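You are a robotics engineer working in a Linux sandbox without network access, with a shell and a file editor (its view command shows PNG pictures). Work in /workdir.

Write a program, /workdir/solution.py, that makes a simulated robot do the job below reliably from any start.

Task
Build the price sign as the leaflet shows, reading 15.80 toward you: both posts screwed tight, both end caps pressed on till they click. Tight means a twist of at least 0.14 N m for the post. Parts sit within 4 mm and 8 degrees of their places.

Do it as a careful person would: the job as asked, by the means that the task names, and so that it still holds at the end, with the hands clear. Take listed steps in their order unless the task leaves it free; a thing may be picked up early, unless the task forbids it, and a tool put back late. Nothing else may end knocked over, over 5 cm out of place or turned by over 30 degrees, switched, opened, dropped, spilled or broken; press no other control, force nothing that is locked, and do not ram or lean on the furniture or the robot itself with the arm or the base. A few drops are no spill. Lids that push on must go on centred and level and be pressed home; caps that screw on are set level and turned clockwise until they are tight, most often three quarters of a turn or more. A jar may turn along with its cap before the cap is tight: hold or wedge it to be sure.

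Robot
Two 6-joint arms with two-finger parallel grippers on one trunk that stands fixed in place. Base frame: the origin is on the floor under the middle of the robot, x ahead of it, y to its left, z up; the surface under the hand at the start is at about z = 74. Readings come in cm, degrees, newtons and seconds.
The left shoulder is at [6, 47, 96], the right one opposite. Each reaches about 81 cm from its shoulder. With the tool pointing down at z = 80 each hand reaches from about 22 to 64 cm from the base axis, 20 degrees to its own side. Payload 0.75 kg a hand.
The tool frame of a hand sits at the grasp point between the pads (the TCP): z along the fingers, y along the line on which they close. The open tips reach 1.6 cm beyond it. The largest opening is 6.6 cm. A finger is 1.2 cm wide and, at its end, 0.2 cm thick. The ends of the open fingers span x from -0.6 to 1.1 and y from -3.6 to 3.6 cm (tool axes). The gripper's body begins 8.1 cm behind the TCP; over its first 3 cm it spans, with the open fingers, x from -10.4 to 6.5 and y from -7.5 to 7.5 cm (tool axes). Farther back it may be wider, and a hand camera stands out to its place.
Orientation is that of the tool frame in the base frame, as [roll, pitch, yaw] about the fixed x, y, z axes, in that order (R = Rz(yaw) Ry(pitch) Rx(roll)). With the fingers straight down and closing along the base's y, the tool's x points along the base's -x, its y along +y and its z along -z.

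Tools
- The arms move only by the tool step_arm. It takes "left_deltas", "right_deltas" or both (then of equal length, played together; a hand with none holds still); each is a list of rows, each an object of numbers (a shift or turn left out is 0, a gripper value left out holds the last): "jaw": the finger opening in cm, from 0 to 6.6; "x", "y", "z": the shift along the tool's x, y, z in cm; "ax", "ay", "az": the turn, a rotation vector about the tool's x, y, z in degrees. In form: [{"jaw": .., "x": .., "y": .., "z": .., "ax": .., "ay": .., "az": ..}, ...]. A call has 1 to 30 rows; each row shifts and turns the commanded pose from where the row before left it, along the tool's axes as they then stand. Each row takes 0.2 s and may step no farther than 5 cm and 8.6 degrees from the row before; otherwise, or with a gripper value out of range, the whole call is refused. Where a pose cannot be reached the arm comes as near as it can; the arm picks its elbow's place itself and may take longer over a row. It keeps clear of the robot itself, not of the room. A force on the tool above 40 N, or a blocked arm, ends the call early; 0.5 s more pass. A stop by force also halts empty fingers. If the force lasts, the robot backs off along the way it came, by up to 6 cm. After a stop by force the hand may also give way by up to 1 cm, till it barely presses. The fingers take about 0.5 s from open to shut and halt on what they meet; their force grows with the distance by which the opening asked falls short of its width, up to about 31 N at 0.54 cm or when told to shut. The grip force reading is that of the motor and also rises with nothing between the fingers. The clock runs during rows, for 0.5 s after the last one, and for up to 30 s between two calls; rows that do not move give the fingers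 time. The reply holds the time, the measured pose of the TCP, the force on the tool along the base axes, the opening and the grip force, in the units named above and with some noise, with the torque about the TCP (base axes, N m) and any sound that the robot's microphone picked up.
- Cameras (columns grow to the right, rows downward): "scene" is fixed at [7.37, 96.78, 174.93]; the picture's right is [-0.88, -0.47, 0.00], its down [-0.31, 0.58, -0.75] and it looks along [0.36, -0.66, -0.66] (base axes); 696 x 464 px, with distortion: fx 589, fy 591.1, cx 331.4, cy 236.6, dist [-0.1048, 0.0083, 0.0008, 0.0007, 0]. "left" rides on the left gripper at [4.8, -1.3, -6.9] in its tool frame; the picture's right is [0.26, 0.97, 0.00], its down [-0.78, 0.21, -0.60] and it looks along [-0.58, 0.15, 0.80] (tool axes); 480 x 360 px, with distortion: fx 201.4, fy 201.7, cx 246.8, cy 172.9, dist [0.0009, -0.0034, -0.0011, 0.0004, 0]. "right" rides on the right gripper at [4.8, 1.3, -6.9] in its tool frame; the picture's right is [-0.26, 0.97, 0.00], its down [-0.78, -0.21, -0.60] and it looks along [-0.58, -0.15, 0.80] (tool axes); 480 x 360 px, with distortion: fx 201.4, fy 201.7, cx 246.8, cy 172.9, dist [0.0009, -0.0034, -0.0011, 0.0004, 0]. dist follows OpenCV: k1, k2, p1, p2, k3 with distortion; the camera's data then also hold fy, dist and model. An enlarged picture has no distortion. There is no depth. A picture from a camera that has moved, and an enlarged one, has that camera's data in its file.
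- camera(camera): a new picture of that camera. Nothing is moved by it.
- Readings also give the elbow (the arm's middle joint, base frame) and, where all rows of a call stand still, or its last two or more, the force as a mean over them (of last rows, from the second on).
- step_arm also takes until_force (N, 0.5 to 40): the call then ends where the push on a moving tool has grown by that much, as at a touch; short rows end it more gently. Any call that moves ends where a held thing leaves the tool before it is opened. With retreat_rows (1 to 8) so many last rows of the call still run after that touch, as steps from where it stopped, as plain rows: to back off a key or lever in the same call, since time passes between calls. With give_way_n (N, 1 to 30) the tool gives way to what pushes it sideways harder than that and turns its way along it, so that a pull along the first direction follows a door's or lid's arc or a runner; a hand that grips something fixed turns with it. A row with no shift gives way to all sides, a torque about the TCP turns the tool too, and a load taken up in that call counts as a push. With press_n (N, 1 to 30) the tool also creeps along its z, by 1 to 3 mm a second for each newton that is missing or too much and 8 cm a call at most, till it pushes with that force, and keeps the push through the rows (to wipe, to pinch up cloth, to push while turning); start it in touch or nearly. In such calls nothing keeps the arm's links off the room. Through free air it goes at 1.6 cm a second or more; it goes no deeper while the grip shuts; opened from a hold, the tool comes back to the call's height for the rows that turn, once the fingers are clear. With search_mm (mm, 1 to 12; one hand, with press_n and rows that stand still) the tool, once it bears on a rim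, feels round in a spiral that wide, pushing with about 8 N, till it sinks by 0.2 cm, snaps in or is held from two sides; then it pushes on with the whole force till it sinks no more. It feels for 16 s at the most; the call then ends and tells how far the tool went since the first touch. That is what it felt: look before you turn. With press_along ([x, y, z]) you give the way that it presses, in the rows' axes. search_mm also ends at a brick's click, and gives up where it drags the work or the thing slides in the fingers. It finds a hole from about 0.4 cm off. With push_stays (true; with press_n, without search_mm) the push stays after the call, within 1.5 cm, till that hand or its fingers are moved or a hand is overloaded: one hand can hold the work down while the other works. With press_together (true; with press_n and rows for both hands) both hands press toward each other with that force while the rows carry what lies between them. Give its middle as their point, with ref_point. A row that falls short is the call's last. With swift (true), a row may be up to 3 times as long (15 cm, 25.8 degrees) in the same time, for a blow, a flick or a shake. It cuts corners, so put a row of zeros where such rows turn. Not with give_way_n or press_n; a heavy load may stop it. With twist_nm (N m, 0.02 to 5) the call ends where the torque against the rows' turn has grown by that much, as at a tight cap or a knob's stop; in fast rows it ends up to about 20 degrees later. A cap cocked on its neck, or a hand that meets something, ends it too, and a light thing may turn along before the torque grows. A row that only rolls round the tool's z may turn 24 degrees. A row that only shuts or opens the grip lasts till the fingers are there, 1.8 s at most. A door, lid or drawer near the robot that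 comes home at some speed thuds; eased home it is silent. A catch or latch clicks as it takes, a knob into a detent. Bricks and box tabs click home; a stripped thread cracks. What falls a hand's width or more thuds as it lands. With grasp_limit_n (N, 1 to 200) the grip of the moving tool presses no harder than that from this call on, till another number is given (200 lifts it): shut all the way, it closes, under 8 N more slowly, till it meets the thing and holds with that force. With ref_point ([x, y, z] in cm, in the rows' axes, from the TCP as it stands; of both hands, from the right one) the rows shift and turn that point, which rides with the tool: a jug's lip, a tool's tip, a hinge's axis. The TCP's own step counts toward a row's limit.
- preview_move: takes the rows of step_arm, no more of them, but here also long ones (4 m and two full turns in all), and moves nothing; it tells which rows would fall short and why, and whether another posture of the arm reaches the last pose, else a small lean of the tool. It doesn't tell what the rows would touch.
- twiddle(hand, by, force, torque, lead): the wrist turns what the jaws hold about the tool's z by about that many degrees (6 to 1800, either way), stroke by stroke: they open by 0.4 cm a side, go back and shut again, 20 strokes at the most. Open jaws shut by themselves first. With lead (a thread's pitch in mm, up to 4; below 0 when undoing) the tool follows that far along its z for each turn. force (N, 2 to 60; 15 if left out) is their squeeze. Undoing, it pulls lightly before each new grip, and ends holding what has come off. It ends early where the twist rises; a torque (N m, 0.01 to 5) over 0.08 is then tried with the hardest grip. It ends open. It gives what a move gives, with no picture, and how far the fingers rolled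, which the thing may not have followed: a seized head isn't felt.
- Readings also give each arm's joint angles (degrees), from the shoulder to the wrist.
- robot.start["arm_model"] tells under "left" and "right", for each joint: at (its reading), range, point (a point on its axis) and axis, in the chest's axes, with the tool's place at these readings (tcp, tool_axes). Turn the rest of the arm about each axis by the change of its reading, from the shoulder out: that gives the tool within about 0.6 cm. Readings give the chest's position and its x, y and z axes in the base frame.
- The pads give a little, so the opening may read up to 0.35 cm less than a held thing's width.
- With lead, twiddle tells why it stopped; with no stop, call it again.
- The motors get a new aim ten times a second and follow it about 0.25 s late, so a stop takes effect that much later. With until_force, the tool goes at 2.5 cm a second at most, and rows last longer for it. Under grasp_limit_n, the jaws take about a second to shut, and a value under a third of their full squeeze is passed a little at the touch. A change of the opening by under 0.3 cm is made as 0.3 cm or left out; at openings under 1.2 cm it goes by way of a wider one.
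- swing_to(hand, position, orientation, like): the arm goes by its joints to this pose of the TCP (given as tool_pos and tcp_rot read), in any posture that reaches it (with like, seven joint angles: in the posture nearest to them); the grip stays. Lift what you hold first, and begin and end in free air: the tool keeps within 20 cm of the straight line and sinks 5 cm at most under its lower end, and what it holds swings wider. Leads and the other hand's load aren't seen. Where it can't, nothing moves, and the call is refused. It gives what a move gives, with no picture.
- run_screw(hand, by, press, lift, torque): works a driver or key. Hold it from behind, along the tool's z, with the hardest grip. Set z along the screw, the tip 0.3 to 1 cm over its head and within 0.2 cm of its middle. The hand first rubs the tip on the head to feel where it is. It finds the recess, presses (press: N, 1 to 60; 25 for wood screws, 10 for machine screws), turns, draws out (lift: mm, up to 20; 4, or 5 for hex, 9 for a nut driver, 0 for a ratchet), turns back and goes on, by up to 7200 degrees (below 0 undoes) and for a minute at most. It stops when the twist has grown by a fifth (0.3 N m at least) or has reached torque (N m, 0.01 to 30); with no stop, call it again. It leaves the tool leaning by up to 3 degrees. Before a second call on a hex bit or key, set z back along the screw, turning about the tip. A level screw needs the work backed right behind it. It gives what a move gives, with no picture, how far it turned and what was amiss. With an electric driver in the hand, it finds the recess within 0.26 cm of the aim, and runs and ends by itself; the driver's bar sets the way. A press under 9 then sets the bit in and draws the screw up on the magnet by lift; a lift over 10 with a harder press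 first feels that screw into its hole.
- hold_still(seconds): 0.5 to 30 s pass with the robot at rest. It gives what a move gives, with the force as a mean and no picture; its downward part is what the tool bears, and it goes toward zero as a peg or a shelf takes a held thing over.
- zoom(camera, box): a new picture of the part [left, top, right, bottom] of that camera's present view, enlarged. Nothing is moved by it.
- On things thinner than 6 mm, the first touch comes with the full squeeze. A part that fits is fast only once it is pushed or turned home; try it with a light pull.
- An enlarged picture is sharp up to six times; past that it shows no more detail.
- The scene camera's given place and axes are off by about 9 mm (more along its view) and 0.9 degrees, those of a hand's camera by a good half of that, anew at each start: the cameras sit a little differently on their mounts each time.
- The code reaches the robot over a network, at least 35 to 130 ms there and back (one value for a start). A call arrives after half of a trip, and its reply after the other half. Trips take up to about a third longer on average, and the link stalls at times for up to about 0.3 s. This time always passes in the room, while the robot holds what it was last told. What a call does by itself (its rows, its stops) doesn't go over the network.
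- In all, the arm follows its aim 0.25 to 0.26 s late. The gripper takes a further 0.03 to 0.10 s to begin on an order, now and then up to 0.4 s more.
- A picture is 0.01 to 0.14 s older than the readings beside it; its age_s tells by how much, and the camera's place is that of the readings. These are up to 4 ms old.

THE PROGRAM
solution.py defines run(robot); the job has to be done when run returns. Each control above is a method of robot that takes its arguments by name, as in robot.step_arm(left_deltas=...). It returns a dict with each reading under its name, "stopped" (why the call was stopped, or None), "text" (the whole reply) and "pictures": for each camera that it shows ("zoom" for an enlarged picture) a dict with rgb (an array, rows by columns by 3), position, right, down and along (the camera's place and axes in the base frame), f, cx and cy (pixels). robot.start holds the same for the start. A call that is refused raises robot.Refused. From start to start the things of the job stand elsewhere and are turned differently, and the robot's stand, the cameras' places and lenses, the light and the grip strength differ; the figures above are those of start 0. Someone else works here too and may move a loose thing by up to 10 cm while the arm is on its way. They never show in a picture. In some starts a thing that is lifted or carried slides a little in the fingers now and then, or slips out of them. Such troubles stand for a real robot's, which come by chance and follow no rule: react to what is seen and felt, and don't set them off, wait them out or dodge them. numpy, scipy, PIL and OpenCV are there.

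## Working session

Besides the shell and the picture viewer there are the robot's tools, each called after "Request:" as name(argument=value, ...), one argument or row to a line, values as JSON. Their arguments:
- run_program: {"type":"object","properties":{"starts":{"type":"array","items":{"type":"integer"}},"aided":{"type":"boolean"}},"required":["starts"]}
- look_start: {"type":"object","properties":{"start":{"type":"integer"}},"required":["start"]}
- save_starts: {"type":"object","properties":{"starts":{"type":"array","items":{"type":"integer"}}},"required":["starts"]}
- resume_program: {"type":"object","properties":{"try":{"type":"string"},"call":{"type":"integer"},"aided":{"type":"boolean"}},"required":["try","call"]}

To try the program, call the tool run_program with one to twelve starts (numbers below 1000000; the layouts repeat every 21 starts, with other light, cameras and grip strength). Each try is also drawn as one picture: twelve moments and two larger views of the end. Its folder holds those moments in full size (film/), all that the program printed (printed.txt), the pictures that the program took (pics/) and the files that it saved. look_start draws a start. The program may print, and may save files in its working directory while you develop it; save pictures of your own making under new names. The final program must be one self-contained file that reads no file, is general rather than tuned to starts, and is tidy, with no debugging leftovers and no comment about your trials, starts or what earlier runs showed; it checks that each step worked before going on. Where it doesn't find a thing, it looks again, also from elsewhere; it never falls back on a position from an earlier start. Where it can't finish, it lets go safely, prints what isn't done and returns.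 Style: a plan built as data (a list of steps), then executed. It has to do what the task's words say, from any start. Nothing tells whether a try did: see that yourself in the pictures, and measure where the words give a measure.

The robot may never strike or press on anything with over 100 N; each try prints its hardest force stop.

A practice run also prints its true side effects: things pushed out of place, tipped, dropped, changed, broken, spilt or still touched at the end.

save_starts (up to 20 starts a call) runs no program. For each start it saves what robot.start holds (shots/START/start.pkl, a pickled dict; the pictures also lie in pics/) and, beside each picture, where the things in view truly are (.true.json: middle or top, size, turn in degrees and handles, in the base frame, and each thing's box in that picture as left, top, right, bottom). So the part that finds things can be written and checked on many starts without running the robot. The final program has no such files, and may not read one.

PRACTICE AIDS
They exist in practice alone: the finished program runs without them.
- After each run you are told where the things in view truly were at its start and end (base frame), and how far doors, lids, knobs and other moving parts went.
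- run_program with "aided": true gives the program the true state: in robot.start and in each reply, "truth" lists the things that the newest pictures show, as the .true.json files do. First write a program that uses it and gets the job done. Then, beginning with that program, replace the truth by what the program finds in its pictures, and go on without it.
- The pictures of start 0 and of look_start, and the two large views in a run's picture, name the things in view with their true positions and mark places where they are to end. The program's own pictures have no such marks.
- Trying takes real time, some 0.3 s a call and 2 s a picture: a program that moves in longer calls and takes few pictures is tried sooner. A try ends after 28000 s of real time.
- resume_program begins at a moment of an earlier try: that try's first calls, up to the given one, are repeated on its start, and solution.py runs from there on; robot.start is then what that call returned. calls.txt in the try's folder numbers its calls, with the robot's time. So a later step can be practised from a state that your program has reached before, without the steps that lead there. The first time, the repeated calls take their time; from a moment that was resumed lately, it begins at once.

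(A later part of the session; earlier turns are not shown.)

```bash
cd /workdir; cat src/f_arm.py src/g_cell.py
```

```text
from e_vision import *
# ---------------------------------------------------------------- moving an arm

PLAY = slack(0.08, 0.25)
COMPLIANCE = np.array([0.37, 0.21, 0.105, 2.3, 0.42, 6.0])  # of the joints, in degrees per N m


def camera_pose(picture):
    axes = np.c_[picture['right'], picture['down'], picture['along']]
    return pose(picture['position'], Rotation.from_matrix(axes).as_matrix())


class Arm:
    """One arm: its nodes in the belief, its readings and its motion."""

    def __init__(self, robot, belief, side):
        self.robot, self.belief, self.side, self.chain = robot, belief, side, Chain(side)
        self.mount = belief.add(Node('shoulder', pose(self.chain.shoulder)), slack(0.3, 0.25))
        self.linkage = belief.add(Linkage(self.chain, self.mount), [1.3] * 6 + [0, 0.06, 0.1, 0, 0.3, 0])
        self.tool = belief.add(Node('tool', shape=PALM, parent=self.linkage), PLAY)
        self.fingers = [Node('finger', shape=finger_shape(s, FINGER), parent=self.tool) for s in (-1, 1)]
        self.tips = [Node('tip', shape=finger_shape(s, FINGER[-2:]), parent=self.tool) for s in (-1, 1)]
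        self.limbs = [Node('limb', shape=LIMB), Node('limb', shape=LIMB), Node('pedestal', self.mount.T, PEDESTAL)]
        self.bodies = [self.tool, *self.fingers, *self.limbs]
        self.held = self.measured = None
        self.clicks = 0
        self.margin = 5.0  # how far the hand may be from where it is believed to be
        self.read(robot.start)
        self.aim = self.q
        mounting = inv(self.measured) @ camera_pose(robot.start['pictures'][side])
        self.camera = belief.add(Node(side, mounting, parent=self.tool), slack(0.5, 0.5))

    def read(self, reply):
        R = Rotation.from_euler('xyz', reply[self.side + '_tcp_rot'], degrees=True).as_matrix()
        T = pose(reply[self.side + '_tool_pos'], R)
        if self.measured is not None:
            distance, turned = apart(self.measured, T)
            kept = np.exp(-distance / 25 - turned / 60)
            self.tool.T = untwist(kept * twist(self.tool.T))
            self.belief.fade(self.tool, kept)
            self.belief.loosen(self.tool, PLAY * np.sqrt(1 - kept ** 2))
        rounded, exact = np.delete(reply[self.side + '_joint angles'], 2), self.chain.solve(T)
        self.measured, self.q = T, exact if np.abs(exact - rounded).max() < 1 else rounded
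        self.jaw, self.force = reply[self.side + '_gripper_width'], np.array(reply[self.side + '_ft_force'])
        self.linkage.read(self.q)
        for s, finger, tip in zip((-1, 1), self.fingers, self.tips):
            finger.T = tip.T = pose(s * self.jaw / 2 * Y)
        upper, fore = self.frames(self.q)[:2]
        self.limbs[0].T, self.limbs[1].T = upper @ aligning(Z, UPPER_ARM), fore

    def frames(self, q):
        """Where the upper arm, the forearm and the tool truly are at these readings."""
        upper, fore, _, tool = self.chain.frames(q + self.linkage.error_at(q))
        mount = self.mount.T @ pose(-self.chain.shoulder)
        return mount @ upper, mount @ fore, mount @ tool @ self.tool.T

    def solve(self, T):
        """The readings at which the tool truly has this pose."""
        q = self.chain.solve(pose(self.chain.shoulder) @ inv(self.mount.T) @ T @ inv(self.tool.T))
        return q - self.linkage.error_at(q)

    def lags(self, q):
        """By how much the command has to lead a joint against gravity and friction: going down, and going up."""
        loads = self.chain.loads(q)
        sag = -(loads + (0, 3.5, 0, 0, 0, 0)) * (0, 0.11, 0.09, 0, 0.1, 0)
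        friction = (0.14, 0.19, 0.2, 0.13, 0.18, 0.15) + np.abs(loads) * (0, 0.105, 0.055, 0, 0, 0)
        return np.array([sag - friction, sag + friction])

    def rows(self, aims):
        rows, A = [], self.chain.tool(self.aim)
        for B in self.chain.tool(np.array(aims)):
            distance, turned = apart(A, B)
            count = int(max(distance / 4.8, turned / 8.4)) + 1
            for C in between(A, B, np.arange(1, count + 1) / count):
                v = twist(inv(A) @ C)
                rows.append(dict(zip(('x', 'y', 'z', 'ax', 'ay', 'az'), map(float, np.r_[v[:3], np.degrees(v[3:])]))))
                A = C
        return rows

    def call(self, control, **arguments):
        reply = getattr(self.robot, control)(**arguments)
        self.read(reply)
        self.clicks += any(line.startswith('heard') and ('snap' in line or 'click' in line) for line in reply['text'].splitlines())
        return reply

    def step(self, rows, **options):
        return self.call('step_arm', **{self.side + '_deltas': rows}, **options)

    def send(self, aims, jaw=None):
        rows = self.rows(aims)
        if jaw is not None:
            rows[0]['jaw'] = float(jaw)
        for i in range(0, len(rows), 30):
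            some = rows[i:i + 30]
            forecast = self.robot.preview_move(**{self.side + '_deltas': some})['text'] if len(rows) > 8 else ''
            stopped = forecast if 'fall short' in forecast else self.step(some)['stopped']
            if stopped:
                self.anchor()
                raise Trouble(f'the {self.side} arm was stopped: {stopped}')
        self.aim = aims[-1]

    def anchor(self):
        """Gives the arm an absolute command where it stands, so that later rows start from a known pose."""
        self.aim = self.q + self.lags(self.q).mean(0)
        T = self.chain.tool(self.aim)
        self.call('swing_to', hand=self.side, position=T[:3, 3].tolist(), like=np.insert(self.aim, 2, 0).tolist(),
                  orientation=Rotation.from_matrix(T[:3, :3]).as_euler('xyz', degrees=True).tolist())

    def aims_for(self, path):
        aims, lag = [], self.aim - self.q
        for before, q in zip([self.q, *path], path):
            down, up = self.lags(q)
            lag = np.where(q - before > 0.01, up, np.where(q - before < -0.01, down, lag))
            aims.append(q + lag)
        return aims

    def paced(self, waypoints, pace):
        """A path through joint waypoints in steps of at most pace cm, slower at both ends."""
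        fine = np.vstack([np.linspace(a, b, 20, endpoint=False) for a, b in zip([self.q, *waypoints], waypoints)]
                         + [waypoints[-1]])
        T = self.chain.tool(fine)
        D = inv(T[:-1]) @ T[1:]
        turned = np.degrees(np.arccos(np.clip((np.trace(D, axis1=1, axis2=2) - 2) / 2, -1, 1)))
        cost = np.max([np.linalg.norm(D[:, :3, 3], axis=1) / pace, turned / 6.5, np.abs(np.diff(fine, axis=0)).max(1) / 8], 0)
        clock = np.r_[0, np.cumsum(cost + 1e-9)]
        count = int(clock[-1]) + 2
        speed = np.minimum(np.minimum(np.arange(1, count + 1), np.arange(count, 0, -1)), 2.0)
        ticks = np.cumsum(speed) / speed.sum() * clock[-1]
        return np.stack([np.interp(ticks, clock, column) for column in fine.T], 1)

    def follow(self, waypoints, pace=3.5, jaw=None):
        path = self.paced(waypoints, pace)
        aims = self.aims_for(path)
        self.send(aims + aims[-1:], jaw)
        return path

    def line(self, T, start=None):
        """Joint waypoints along a straight line of the tool."""
        start = self.tool.world if start is None else start
        distance, turned = apart(start, T)
        count = int(max(distance / 1.5, turned / 6)) + 1
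        return self.solve(between(start, T, np.arange(1, count + 1) / count))

    def glide(self, T, pace=1.2):
        waypoints = self.line(T)
        if joint_room(waypoints).min() < -4 or np.abs(np.diff([self.q, *waypoints], axis=0)).max() > 40:
            raise Trouble(f'the {self.side} arm cannot go straight there')
        self.follow(waypoints, pace)

    def nudge(self, T, gain=0.85):
        """One correction toward a nearby pose, with the friction of joints that turn back partly taken up."""
        miss, (down, up) = self.solve(T) - self.q, self.lags(self.q)
        if not np.abs(miss).max() < 15:
            raise Trouble(f'the {self.side} arm cannot reach that pose')
        lag = np.clip(self.aim - self.q, down - 0.8, up + 0.8)
        middle, half = (up + down) / 2, (up - down) / 2 * (0.5, 0.75, 0.3, 0.5, 0.5, 0.5)
        dead = np.array([0.05, 0.06, 0.06, 0.12, 0.12, 0.15])
        lag = np.where(miss > dead, np.maximum(lag, middle + half), np.where(miss < -dead, np.minimum(lag, middle - half), lag))
        self.send([self.q + lag + gain * miss])

    def yielding(self, force):
        """By how much the command has to lead the joints for the tool to push with a force."""
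        screws = np.degrees(self.chain.screws(self.q))
        return COMPLIANCE * ((screws[:3].T + np.cross(screws[3:].T, self.measured[:3, 3])) @ force) / 100

    def sink(self, T, most):
        """Lowers the tool to T, pushing ever harder with up to most N while it is held up; ends at a click.

        The push is commanded joint by joint, since a command below the tool would also shove it sideways.
        """
        per_newton, clicks, force, moved = self.yielding(-Z), self.clicks, 0.0, np.inf
        for _ in range(30):
            height = self.tool.at[2] - T[2, 3]
            if height < 0.03 or self.clicks > clicks or moved < 0.1 and force > most or np.linalg.norm(self.force) > 34:
                break
            if moved < 0.1 or force > 8:
                self.send([self.aim + 2.5 * per_newton])
            else:
                self.nudge(pose(max(height - 0.35, -0.1) * Z) @ T, 1.0)
            moved = T[2, 3] + height - self.tool.at[2]
            force = (self.aim - self.q - self.lags(self.q)[1])[1] / per_newton[1]
            if most > 8: log('      sink', self.tool.at - T[:3, 3], '%.1f' % force, self.force, self.clicks)
        self.anchor()

    def settle(self, T, within=0.07, height=0.15, tries=5):
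        for _ in range(tries):
            miss = T[:3, 3] - self.tool.at
            if np.hypot(*miss[:2]) < within and abs(miss[2]) < height and apart(T, self.tool.world)[1] < 7 * within:
                break
            self.nudge(T)

    def grip(self, jaw, **options):
        self.step([{'jaw': float(jaw)}], **options)
from f_arm import *
from scipy.sparse.csgraph import shortest_path
# ---------------------------------------------------------------- the workplace: looking and finding a way

ON_TABLE = np.array([1, 1, 0, 0, 0, 1])
FOLDED = np.array([(waist, -45.0, 140, 0, 70, 0) for waist in range(-90, 31, 15)])
SWAY = np.array([1, 1, 0.8, 0.4, 0.4, 0.25])  # how far each joint carries the hand, against the first
SIGHT = unit((0, -0.42, 1))  # a direction in which a hand's camera sees past the fingers


def agreement(marks):
    """The mean of the bodies' marks, in which large bodies count more."""
    sizes = [body.shape.span for body in marks]
    return np.dot(list(marks.values()), sizes) / (sum(sizes) + 1e-9)


def out_of_sight(chain, eye):
    """The folded posture in which an arm hides least of the table's middle from an eye."""
    upper, fore, wrist, tool = (T[:, :3, 3] for T in chain.frames(FOLDED))
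    P = np.concatenate([np.linspace(a, b, 8) for a, b in ((upper, fore), (fore, wrist), (wrist, tool))])
    scale = (eye[2] - TABLE) / np.maximum(eye[2] - P[..., 2], 8)
    shadow = eye[:2] + (P - eye)[..., :2] * scale[..., None]
    outside = np.linalg.norm(np.maximum(np.abs(shadow - (50, 5)) - (20, 35), 0), axis=2)
    return FOLDED[np.argmin((scale * np.exp(-outside / (6 * scale))).sum(0) + np.abs(FOLDED[:, 0] + 30) / 100)]


def shortest_way(stops, free):
    """The indices of the postures on the shortest way from the first to the second along which all is free."""
    spans = np.linalg.norm((stops[:, None] - stops) * SWAY, axis=2)
    lengths, checked = spans + 5, set()
    while (before := shortest_path(lengths, indices=0, return_predecessors=True)[1])[1] >= 0:
        way = [1]
        while way[0]:
            way.insert(0, before[way[0]])
        legs = set(zip(way, way[1:])) - checked
        if not legs:
            return way
        checked |= legs
        for a, b in legs:
            if not free(np.linspace(stops[a], stops[b], int(spans[a, b] / 1.2) + 3)):
                lengths[a, b] = lengths[b, a] = 0
    return None


class TableMap:
    """A plan of the table in squares of half a cm, with each square's distance from the table's edge."""

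    def __init__(self):
        self.points = np.stack(np.meshgrid(np.arange(10, 110, 0.5), np.arange(-80, 80, 0.5), TABLE, indexing='ij'), -1)[:, :, 0]
        self.from_edge = np.zeros(self.points.shape[:2], np.float32)

    def squares(self, P):
        return ((P[..., :2] - self.points[0, 0, :2]) * 2).round().astype(np.int32).clip(0, np.subtract(self.from_edge.shape, 1))

    def at(self, values, P):
        return values[tuple(np.moveaxis(self.squares(P), -1, 0))]

    def note(self, view, hidden):
        """Takes the table's outline from a view in which things hide part of it."""
        uv = view.project(self.points)[0].astype(np.float32)
        c, covered = view.sample(uv), cv2.remap(hidden, uv, None, cv2.INTER_NEAREST) > 0
        bare = np.uint8(view.open_at(uv) & ~covered & (c.min(2) > 0.6) & (c.min(2) > 0.8 * c.max(2)))
        bare = cv2.morphologyEx(bare, cv2.MORPH_OPEN, np.ones((7, 7)))
        labels = cv2.connectedComponents(bare | cv2.dilate(np.uint8(covered), np.ones((7, 7))))[1] * bare
        in_front = (np.abs(self.points[..., :2] - (50, 0)) < (20, 40)).all(2)
        table = np.uint8(np.isin(labels, labels[in_front & (labels > 0)]))
        cv2.fillConvexPoly(table, cv2.convexHull(cv2.findNonZero(table)), 1)
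        self.from_edge = cv2.distanceTransform(np.pad(table, 1), cv2.DIST_L2, 5)[1:-1, 1:-1] / 2

    def from_outlines(self, clouds):
        """The distance of each square from the nearest of these clouds of points, seen from above."""
        free = np.ones(self.from_edge.shape, np.uint8)
        for cloud in clouds:
            cv2.fillConvexPoly(free, cv2.convexHull(self.squares(cloud)[:, ::-1].copy()), 0)
        return cv2.distanceTransform(free, cv2.DIST_L2, 5) / 2


class Cell:
    """The robot and the things on the table."""

    def __init__(self, robot):
        self.robot, self.belief, self.table = robot, Belief(), TableMap()
        self.things, self.missing = [], []
        self.lenses = robot.start['pictures']
        self.scene = self.belief.add(Node('scene', camera_pose(self.lenses['scene'])), slack((0.7, 0.7, 1.2), 0.9))
        self.arms = self.left, self.right = [Arm(robot, self.belief, side) for side in ('left', 'right')]
        self.rests = {arm: out_of_sight(arm.chain, self.scene.at) for arm in self.arms}
        self.trunk = Node('trunk', shape=TRUNK)
        self.random = np.random.default_rng(0)

    def other(self, arm):
        return self.right if arm is self.left else self.left

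    def holder(self, part):
        return next((arm for arm in self.arms if arm.held is part), None)

    def bodies_of(self, *nodes):
        return [body for body in self.things if any(body.rides_on(node) for node in nodes)]

    def picture(self, camera, point=None, radius=0.0, fingers_hide=True):
        """A view from a camera: all of it, or enlarged to so many cm round a point."""
        lens = self.lenses[camera.name]
        size = np.array(lens['rgb'].shape[1::-1], float)
        middle, half = size / 2, size / 2
        if point is not None:
            p = apply(inv(camera.world), point)
            ray = p[:2] / max(p[2], 1)
            middle = lens['f'] * ray * (1 + lens['dist'][0] * (ray @ ray)) + (lens['cx'], lens['cy'])
            half = half * np.clip(radius * lens['f'] / max(p[2], 1) / half[1], 1 / 6, 1)
            middle = middle.clip(half, size - half)
        box = np.r_[middle - half, middle + half].tolist()
        shot = self.robot.zoom(camera=camera.name, box=box)['pictures']['zoom']
        view = View(shot['rgb'] / table_colour(shot['rgb']), shot['f'], (shot['cx'], shot['cy']), camera)
        for arm in self.arms:
            own = camera is arm.camera
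            for body in (arm.fingers if fingers_hide else ()) if own else arm.bodies:
                if view.shows(body):
                    view.paint(view.blind, body.shape, body.world, 0.1 if own else 0.8)
        return view

    def outlines(self, but):
        return [apply(body.world, body.shape.skin) for body in self.things if not body.rides_on(but)]

    def match(self, view):
        """Fits the things in a view; returns how well each agrees. Those that don't are left out of the fit."""
        bodies, before = [body for body in self.things if view.shows(body)], self.belief.save()
        marks = fit(self.belief, view, bodies, bodies)
        if any(mark < 0.4 for mark in marks.values()):
            self.belief.restore(before)
            trusted = [body for body, mark in marks.items() if mark >= 0.4]
            if 2 * len(trusted) >= len(marks):
                marks.update(fit(self.belief, view, trusted, bodies))
        return marks

    def take_in(self, view):
        """Matches a view, and once more with fresh doubts about the camera and the things if it agrees badly."""
        before, marks = self.belief.save(), self.match(view)
        if len(marks) > 2 and agreement(marks) < 0.6:
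            kept = self.belief.save()
            self.belief.restore(before)
            self.belief.loosen(view.camera, slack(0.5, 0.5) if view.camera is self.scene else slack(0.05, 0.2))
            for arm in self.arms:
                self.belief.loosen(arm.linkage, np.repeat((0.8, 0), 6) * (view.camera is arm.camera))
            for body in self.things:
                if body.parent is None:
                    self.belief.loosen(body, slack(0.3, 0.7) * ON_TABLE, pose(body.middle))
            second = self.match(view)
            log('   DOUBT', agreement(marks), agreement(second))
            if agreement(second) > max(agreement(marks) + 0.15, 0.65):
                return second
            self.belief.restore(kept)
        return marks

    def look(self, camera, point=None, radius=0.0):
        return self.take_in(self.picture(camera, point, radius))

    def clearance(self, arm, q, jaw, load=None, skip=(), tips=1.0):
        """For each posture, the least gap of the arm (and of load, points in the tool's frame) to anything.

        The gaps of the fingers' ends, which have to come close, count tips times.
        """
        q = np.atleast_2d(q)
        upper, fore, tool = arm.frames(q)
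        hand = hand_spheres(jaw)
        if load is not None:
            hand = np.vstack([hand, np.c_[load, np.full(len(load), 0.2)]])
        limb = np.linspace(6, 30, 7)[:, None] * Z
        P = np.concatenate([points @ T[:, :3, :3].transpose(0, 2, 1) + T[:, None, :3, 3]
                            for T, points in ((tool, hand[:, :3]), (fore, limb))], 1)
        radii = np.r_[hand[:, 3], np.full(len(limb), 4.0)]
        weights, radii = np.where(radii < 0.3, tips, 1.0), radii + arm.margin
        floor = TABLE + max((max(body.shape.high[2], 7.0) for body in self.missing), default=0.0)
        gaps = ((P[..., 2] - radii - floor) * weights).min(1)
        low, high = (P - radii[:, None]).min(1) - 3, (P + radii[:, None]).max(1) + 3
        for body in self.things + self.other(arm).bodies + [arm.limbs[2], self.trunk]:
            if body.rides_on(arm.tool) or any(body.rides_on(node) for node in skip):
                continue
            W, shape = body.world, body.shape
            corners = apply(W, shape.box)
            near = np.flatnonzero((low < corners.max(0)).all(1) & (high > corners.min(0)).all(1))
            local = apply(inv(W), P[near])
            i, j = np.nonzero((np.abs(local - shape.middle) - (shape.high - shape.middle)).max(2) < radii + 3)
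            if len(i):
                np.minimum.at(gaps, near[i], (shape.distance(local[i, j]) - radii[j]) * weights[j])
        return np.minimum(gaps, 3.0)

    def load_of(self, arm):
        if arm.held is None:
            return None
        return apply(inv(arm.tool.world) @ arm.held.world, arm.held.shape.skin)

    def route(self, arm, goal, jaw):
        """Joint waypoints to a posture that keep clear of everything."""
        load = self.load_of(arm)
        ends = np.array([arm.q, goal])
        least = np.minimum(self.clearance(arm, ends, jaw, load) - 0.25, 1.5)
        mixed = [arm.q + (goal - arm.q) * share for share in (0, 0.5, 1)]
        stops = [q + (0, -up, bend, 0, 0, 0) for q in mixed for up, bend in ((6, 0), (14, 0), (25, 10), (45, 30))]
        stops += [mixed[k % 3] + (0, -25, 15, 0, 0, 0) + self.random.normal(size=6) * (20, 15, 20, 30, 25, 50) for k in range(40)]
        stops = np.clip(stops, LEAST, MOST)
        straight = arm.solve(np.array([moved for T in arm.frames(ends)[2] for h in (3, 7)
                                       for moved in (pose(h * Z) @ T, T @ pose(-h * Z))]))
        stops = np.vstack([ends, straight[joint_room(straight) > -3], stops[self.clearance(arm, stops, jaw, load) > 2]])
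        for steepness in (0.15, 0.03):
            def free(qs):
                away = np.linalg.norm((qs[:, None] - ends) * SWAY, axis=2)
                return (self.clearance(arm, qs, jaw, load) > np.minimum((least + steepness * away).min(1), 1.5)).all()

            if way := shortest_way(stops, free):
                return stops[way[1:]]
        raise Trouble(f'the {arm.side} arm finds no free way')

    def go(self, arm, goal, jaw=None):
        """Takes an arm to a posture; jaw is the opening to take on the way."""
        waypoints = self.route(arm, goal, arm.jaw if jaw is None else max(arm.jaw, jaw))
        arm.follow(waypoints, 3.5 if arm.held is None else 2.5, jaw)

    def park(self, arm):
        if np.abs(arm.q - self.rests[arm]).max() > 5:
            self.go(arm, self.rests[arm])

    def vantages(self, arm, point, distance):
        """Postures from which an arm's camera has a free view of a point, the tool's lean and the line of sight."""
        out = point - arm.chain.shoulder
        lean, side, roll = np.array(list(itertools.product(range(-10, 70, 10), (-20, 0, 20), range(0, 360, 30))), float).T
        R = turn(Z, np.degrees(np.arctan2(out[1], out[0]))) @ turn(Y, -lean) @ turn(X, side) @ turn(Z, roll) @ DOWN
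        eye = R @ arm.camera.T
        sight = distance * eye[:, :3, :3] @ SIGHT
        q = arm.solve(pose(point - eye[:, :3, 3] - sight) @ R)
        good = joint_room(q) > 4
        for body in self.things:
            back = inv(body.world)
            good &= ~(np.abs(body.shape.first_hit(apply(back, point), -sight @ back[:3, :3].T) * distance - 13) < 10)
        good[good] = self.clearance(arm, q[good], OPEN, skip=self.other(arm).bodies) > 2
        return q[good], np.hypot(lean, side)[good], unit(sight[good])

    def visit(self, point, distance, drawback=lambda sights: 0):
        """Brings a free hand's camera to look at a point, along a line with little drawback; returns the camera."""
        options = []
        for arm in self.arms:
            if arm.held is None:
                q, lean, sights = self.vantages(arm, point, distance)
                costs = drawback(sights) + 0.5 * lean + 0.15 * np.abs(q - arm.q).max(1) + self.random.uniform(0, 8, len(q))
                options += zip(costs, itertools.repeat(arm), q)
        if not options:
            return None
        _, arm, q = min(options, key=lambda option: option[0])
        self.park(self.other(arm))
        self.go(arm, q, OPEN)
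        return arm.camera
```

```bash
cd /workdir; cat src/h_grasps.py; cat src/j_skills.py | head -140
```

```text
from g_cell import *
import functools
from scipy.spatial import ConvexHull
# ---------------------------------------------------------------- ways to hold and move the parts

BACK_OFF, RISE, GAP = 4.0, 3.6, 1.6
Grasps = namedtuple('Grasps', 'tools openings costs')
Move = namedtuple('Move', 'cost arm tool opening grasp spin')


class Kind:
    """A kind of part: its shape, the ways to hold it and the ways it can rest on the table.

    Each hold is (closing axis, width, points to pinch, how far the tips reach past them, cost); the tool may
    come at the point from any direction across the closing axis. Grasps that a symmetry of the part turns
    into each other form a family. A part that is hard to reach may be taken askew by one of the skews, about
    its x axis: it then turns as the fingers close.
    """

    def __init__(self, shape, holds, centre, symmetry=1, ups=(Z,), skews=()):
        self.shape, self.skews = shape, skews
        self.spins = turn(Z, np.arange(symmetry) * 360 / symmetry)
        rows = []
        for closing, width, points, depth, cost in holds:
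            spheres = hand_spheres(width + GAP)
            for point, sign, swing in itertools.product(points, (-1, 1), np.arange(0, 360, 7.5)):
                along = apply(turn(closing, swing), -X if closing[2] else -Z)
                T = pose(point + depth * along, np.c_[np.cross(sign * closing, along), sign * closing, along]) @ pose(-TIP)
                if (shape.distance(apply(T, spheres[:, :3])) - spheres[:, 3]).min() > 0:
                    rows.append((T, point, width, cost, np.cross(closing, point - centre)))
        self.plain, self.points, widths, costs, levers = map(np.array, zip(*rows))
        self.family = np.repeat(np.arange(len(rows)), symmetry)
        self.widths, self.costs, self.tools = widths[self.family], costs[self.family], self.skewed(0)
        self.levers = (self.spins[:, :3, :3] @ levers[:, None, :, None]).reshape(-1, 3)
        self.rests = []
        for up in ups:
            R = aligning(up, Z)
            points = apply(R, np.vstack(shape.hulls))
            self.rests.append(pose(np.r_[-apply(R, shape.middle)[:2], -points[:, 2].min()]) @ R)

    def skewed(self, degrees):
        return (self.spins @ (about(self.points, turn(X, degrees)) @ self.plain)[:, None]).reshape(-1, 4, 4)

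    def by_family(self, costs):
        return costs.reshape(*costs.shape[:-1], -1, len(self.spins)).min(-1)


def along_x(xs, z):
    return [np.array([x, 0, z]) for x in xs]


KINDS = {
    'post': Kind(POST, [(Y, 2.5, [z * Z for z in (1.6, 3.0, 4.2, 5.4, 6.8)], 0.65, 0), (Y, 2.5, [2.4 * Z, 5.8 * Z], 0.25, 2)],
                 4.1 * Z, 24, (Z, X), (15, 30, 42)),
    'cap': Kind(CAP, [(Y, 2.2, [1.1 * Z], 0.55, 0)], 1.1 * Z, 24, (Z, X, -Z)),
    'tile': Kind(TILE, [(Y, 1.0, along_x((-0.7, 0, 0.7), 5.0), 0.8, 0), (X, 3.6, [z * Z for z in (1.5, 3.1, 4.7)], 0.1, 1)],
                 3.1 * Z, 1, (Z, Y, -Y, X, -X, -Z), (6,)),
    'frame': Kind(FRAME, [(Y, 2.8, along_x((-4.5, -2.5, -0.6, 1.5, 3.5), 1.2), 0.55, 0)], (-0.6, 0, 2.4), 1, (Z, Y, -Y), (8,)),
    'rail': Kind(RAIL, [(Y, 2.8, along_x((0, 2, 4, 6), 0.9), 0.4, 0)], 0.9 * Z, 2, (Z, Y), (8, 16)),
    'card': Kind(CARD, [(Y, 0.5, along_x((-2.5, 0, 2.5), 6.0), 1.0, 0)], 3.75 * Z, 1, (Z,), (4, 8, 12, 16, 19, 22, 25)),
}


class Part(Node):
    """A thing that gets carried."""

    def __init__(self, name, kind):
        super().__init__(name, shape=kind.shape)
        self.kind, self.seats = kind, {}


@functools.lru_cache
def hand_extremes(jaw):
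    spheres = hand_spheres(jaw)
    return spheres[ConvexHull(spheres[:, :3]).vertices]


def berth(P):
    """How far a part with these points has to stay from where the hands work on the sign."""
    return 2.5 + 0.4 * (P[..., 2].max(-1) - TABLE)


def stations(T):
    """The tool's poses at a grasp, backed off from it, and lifted from it."""
    return np.stack([T, T @ pose(-BACK_OFF * Z), pose(RISE * Z) @ T])


def reach_costs(cell, kind, T, tools):
    """By arm and grasp: what it costs to hold a part at T; infinite where that is out of reach."""
    tools = T @ tools
    lean, wrists = angle(tools[:, :3, 2], -Z), tools[:, :3, 3] - HAND * tools[:, :3, 2]
    fair = lean < 80
    for width in np.unique(kind.widths):
        chosen, spheres = np.flatnonzero(fair & (kind.widths == width)), hand_extremes(width + GAP)
        fair[chosen] = (tools[chosen, 2, :3] @ spheres[:, :3].T - spheres[:, 3]).min(1) + tools[chosen, 2, 3] > TABLE
    room, bend = np.full((2, 2, len(tools)), -1.0)
    for a, arm in enumerate(cell.arms):
        near = fair & (np.linalg.norm(wrists - arm.chain.shoulder, axis=1) < 61)
        q = arm.solve(stations(tools[near]))
        room[a, near], bend[a, near] = joint_room(q).min(0), q[0, :, 2]
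    comfort = 3 / (room.clip(0) + 1.5) + (42 / bend) ** 2 + (36 / bend) ** 8 + (lean / 40) ** 2 + (kind.levers @ T[2, :3] / 3) ** 2
    return np.where(room > 0, comfort + kind.costs, np.inf)


def grasps_at(cell, part, T, among=True, crowded=True, skew=0):
    """The grasps of a part at T, with the nearness of other things in their costs if it is crowded there."""
    kind, slant = part.kind, np.radians(abs(skew))
    tools, openings = kind.skewed(skew), kind.widths / np.cos(slant) + 1.3 * np.tan(slant) + GAP
    costs = np.where(among, reach_costs(cell, kind, T, tools), np.inf)
    for (a, arm), opening, k in itertools.product(enumerate(cell.arms), np.unique(openings), range(3)):
        chosen = np.flatnonzero(np.isfinite(costs[a]) & (openings == opening))
        if len(chosen):
            skip = [part, *cell.other(arm).bodies] + ([] if crowded else cell.things)
            gaps = cell.clearance(arm, arm.solve(stations(T @ tools[chosen])[k]), opening, skip=skip, tips=4.0)
            costs[a, chosen] += np.where(gaps > 0, 0.25 / (gaps.clip(0) + 0.15), np.inf)
    return Grasps(tools, openings, costs)


def grasps_now(cell, part):
    """The grasps of a part where it is, askew only if there is no good straight one."""
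    kind, arm = part.kind, cell.holder(part)
    if arm is not None:
        costs = np.full((2, len(kind.tools)), np.inf)
        costs[cell.arms.index(arm), (((kind.tools - inv(part.T)) * (3, 3, 3, 1)) ** 2).sum((1, 2)).argmin()] = 0
        return Grasps(kind.tools, kind.widths + GAP, costs)
    best, least = None, np.inf
    for skew in (0, *(s * size for size in kind.skews for s in (1, -1))):
        risk = skew and 2 + 3 * abs(skew) / max(kind.skews)
        if risk + 2 < least:
            grasps = grasps_at(cell, part, part.world, skew=skew)
            if grasps.costs.min() + risk < least:
                best, least = grasps, grasps.costs.min() + risk
    if best is None:
        raise Trouble(f'the {part.name} is out of reach')
    return best


def best_move(cell, kind, start, end):
    """The cheapest way to take a part by one of the grasps start and leave it by one of the grasps end."""
    total = kind.by_family(start.costs) + kind.by_family(end.costs)
    a, family = np.unravel_index(total.argmin(), total.shape)
    first, last = (np.where(kind.family == family, grasps.costs[a], np.inf).argmin() for grasps in (start, end))
    return Move(total.min(), cell.arms[a], start.tools[first], start.openings[first], first,
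                kind.tools[last] @ inv(kind.tools[first]))


def free_spots(cell, part, zone, count):
    """Poses in which a part could rest on the table; what each costs to pass through, and to stay in."""
    table, draw = cell.table, cell.random
    T = (pose(draw.uniform((24, -56, TABLE), (60, 56, TABLE), (30 * count, 3))) @ turn(Z, draw.uniform(0, 360, 30 * count))
         @ draw.choice(part.kind.rests + part.kind.rests[:1], 30 * count))
    P = part.shape.footing @ T[:, :3, :3].transpose(0, 2, 1) + T[:, None, :3, 3]
    room, edge, aside = (table.at(distances, P).min(1) for distances in
                         (table.from_outlines(cell.outlines(part)), table.from_edge, table.from_outlines(zone)))
    good = np.flatnonzero((room > 2.5) & (edge > 3))[:count]
    staying = np.where(aside > berth(P) + 1.5, 4 * (1 - soft(aside, 3, 10)), np.inf)
    return T[good], 3 + 8 / room[good] + 4 / edge[good] + angle(T[good, 2, :3], Z) / 60, staying[good]


def best_stop(cell, part, start, end, zone):
    """The first stop on the cheapest way over spots on the table to one of the grasps end: cost, pose and move."""
    kind = part.kind
    spots, passing, staying = free_spots(cell, part, zone, 300)
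    holds = np.array([kind.by_family(reach_costs(cell, kind, T, kind.tools)) for T in spots]).reshape(len(spots), -1)
    first, last, checked = kind.by_family(start.costs).ravel(), kind.by_family(end.costs).ravel(), {}
    for _ in spots:
        rest = passing + staying + (holds + last).min(1)
        for _ in range(3):
            rest = np.minimum(rest, passing + (holds + (holds + rest[:, None]).min(0)).min(1))
        total = rest + (holds + first).min(1)
        k = total.argmin()
        if np.isinf(total[k]):
            break
        if k in checked:
            move = best_move(cell, kind, start, checked[k])
            return total[k], spots[k], move
        checked[k] = grasps_at(cell, part, spots[k])
        holds[k] = kind.by_family(checked[k].costs).ravel()
    return np.inf, None, None
from i_find import *
import contextlib
# ---------------------------------------------------------------- handling the parts

Place = namedtuple('Place', 'parent T depth rest', defaults=[0.0])
PECKS = 0.17 * np.array([(0, 0), (0, 0), (-1, 0), (1, 0), (0, -1), (0, 1), (-1.7, 0), (1.7, 0)])
IN_HAND = slack((0.1, 0.01, 0.1), (0.2, 1.5, 0.2))


class Lost(Trouble):
    """A part is not where it was believed to be."""

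    def __init__(self, part):
        super().__init__(f'the {part.name} is not where it was')
        self.part = part


class Handler(Surveyor):
    """Picks parts up, puts them down and seats them."""

    def calibrate(self, arm):
        """Shows an arm's camera its own fingers, and known things from several sides."""
        self.park(self.other(arm))
        landmarks = sorted((body for body in (self.base, self.rack, self.frame, self.rail, self.stand) if body in self.things),
                           key=lambda body: np.linalg.norm(body.middle - arm.chain.shoulder))[:3]
        taken = []
        for body, distance in zip(itertools.cycle(landmarks), (34, 28, 24, 22, 22, 22)):
            q, lean, _ = self.vantages(arm, body.middle, distance)
            if not len(q):
                continue
            novelty = np.linalg.norm((q[:, None] - taken) * (1, 1, 1, 0.7, 0.7, 0.5), axis=2).min(1) if taken else -np.abs(q[:, 5])
            taken.append(q[np.argmax(novelty - lean)])
            self.go(arm, taken[-1], OPEN)
            if len(taken) == 1:
                for jaw in (4.0, OPEN):
                    arm.grip(jaw)
                    fit(self.belief, self.picture(arm.camera, apply(arm.tool.world, TIP), 2 + jaw / 4, False), arm.tips, [])
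            self.look(arm.camera)
            arm.margin = max(arm.margin - 1, 2)
        arm.margin = 0.0

    def confirm(self, view, part, spread, axes=None):
        """Finds a part in a view, allowing for ever larger shifts; returns how well it then agrees.

        A part that the view would hardly show is taken to agree.
        """
        before, best, kept = self.belief.save(), -1.0, None
        for k in (1, 4, 12):
            self.belief.restore(before)
            self.belief.loosen(part, k * spread, axes)
            marks = [mark for body, mark in self.take_in(view).items() if body is part or body.parent is part and body.shape is STUD]
            mark = np.mean(marks) if marks else float(kept is None)
            if kept is None or mark > max(best + 0.1, 0.5):
                best, kept = mark, self.belief.save()
            if best > 0.7:
                break
        self.belief.restore(kept)
        return best

    def check_lying(self, arm, part, point=None, radius=0.0):
        view = self.picture(arm.camera, point, radius)
        spread = slack(0.1, 1.0) * ON_TABLE if part.parent is None else slack(0.02, 0.4)
        if self.confirm(view, part, spread, pose(part.middle)) < 0.45:
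            raise Lost(part)

    def check_held(self, arm, point=None, radius=0.0):
        part = arm.held
        if arm.jaw < arm.grip_width - 0.3:
            raise Lost(part)
        if self.confirm(self.picture(arm.camera, point, radius), part, IN_HAND, arm.tool.world) < 0.35:
            raise Trouble(f'the {part.name} has shifted in the fingers')

    def reach(self, part, move):
        """Brings the open fingers round a part."""
        arm = move.arm

        def tool(back):
            return part.world @ move.tool @ pose(-back * Z)

        self.park(self.other(arm))
        self.go(arm, arm.solve(tool(BACK_OFF)), move.opening)
        self.check_lying(arm, part)
        arm.glide(tool(1.8))
        self.check_lying(arm, part, tool(0)[:3, 3], 5)
        arm.glide(tool(0))
        arm.settle(tool(0), 0.12, 0.12)

    def pick(self, part, move):
        """Takes a part and lifts it."""
        arm, kind = move.arm, part.kind
        if arm.held is part:
            return
        self.reach(part, move)
        skew = apart(move.tool, kind.tools[move.grasp])[1]
        wedged = skew > 1 and part.parent is not None
        arm.grip(0, grasp_limit_n=8 if wedged else 200)
        log('   jaw', arm.jaw, kind.widths[move.grasp], 'lean', angle(arm.tool.world[:3, 2], -Z), 'skew', skew, 'q', arm.q.round(), 'at', move.tool[:3, 3])
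        if not -0.45 < arm.jaw - kind.widths[move.grasp] < 0.25 + skew / 20:
            self.withdraw(arm, move.opening)
            raise Lost(part)
        arm.held, arm.grip_width = part, min(arm.jaw, kind.widths[move.grasp])
        self.belief.attach(part, arm.tool)
        part.T = part.T @ move.tool @ inv(kind.tools[move.grasp])
        self.belief.loosen(part, slack((0.03 + skew / 100, 0.3, 0.03 + skew / 100), (4, 0.5 + skew / 10, 4)), arm.tool.world)
        self.belief.constrain(part, arm.tool, arm.tool.world @ inv(kind.tools[move.grasp]), arm.tool.world,
                              slack((np.inf, 0.03, np.inf), (0.5, np.inf, 0.5)))
        if wedged:
            self.ease_out(arm)
        else:
            arm.glide(pose(RISE * Z) @ arm.tool.world)
        self.check_held(arm)

    @staticmethod
    def ease_out(arm):
        """Draws a part that is pinched askew out of its slot.

        A firm grip would jam it in the slot, and a light one would lose it as it swings free. So the grip
        is light until the part is nearly out, while the hand follows the lean that the slot allows it.
        """
        start, lean = arm.tool.world, arm.held.world[:3, 2] * (1, 1, 0)
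        for goal, step in ((1.15, 0.25), (RISE, 0.8)):
            for _ in range(25):
                rise = arm.tool.at[2] - start[2, 3]
                if rise > goal:
                    break
                with contextlib.suppress(Trouble):
                    arm.nudge(pose((rise + step) * Z + 2 * np.clip(rise + step - 0.7, 0, 1.5) * lean) @ start)
                log('      ease', arm.tool.at - start[:3, 3], arm.jaw, arm.force)
            arm.grip(0, grasp_limit_n=200)
        if arm.tool.at[2] - start[2, 3] < 2.5:
            raise Trouble(f'the {arm.held.name} sticks in its slot')

    def withdraw(self, arm, opening):
        """Opens the fingers and draws them back."""
        arm.grip(min(opening, OPEN))
        for way in (arm.tool.world @ pose(-BACK_OFF * Z), pose(BACK_OFF * Z) @ arm.tool.world):
            if joint_room(arm.line(way)).min() > -4:
                return arm.glide(way)

    def let_go(self, arm, T, parent, spread):
```

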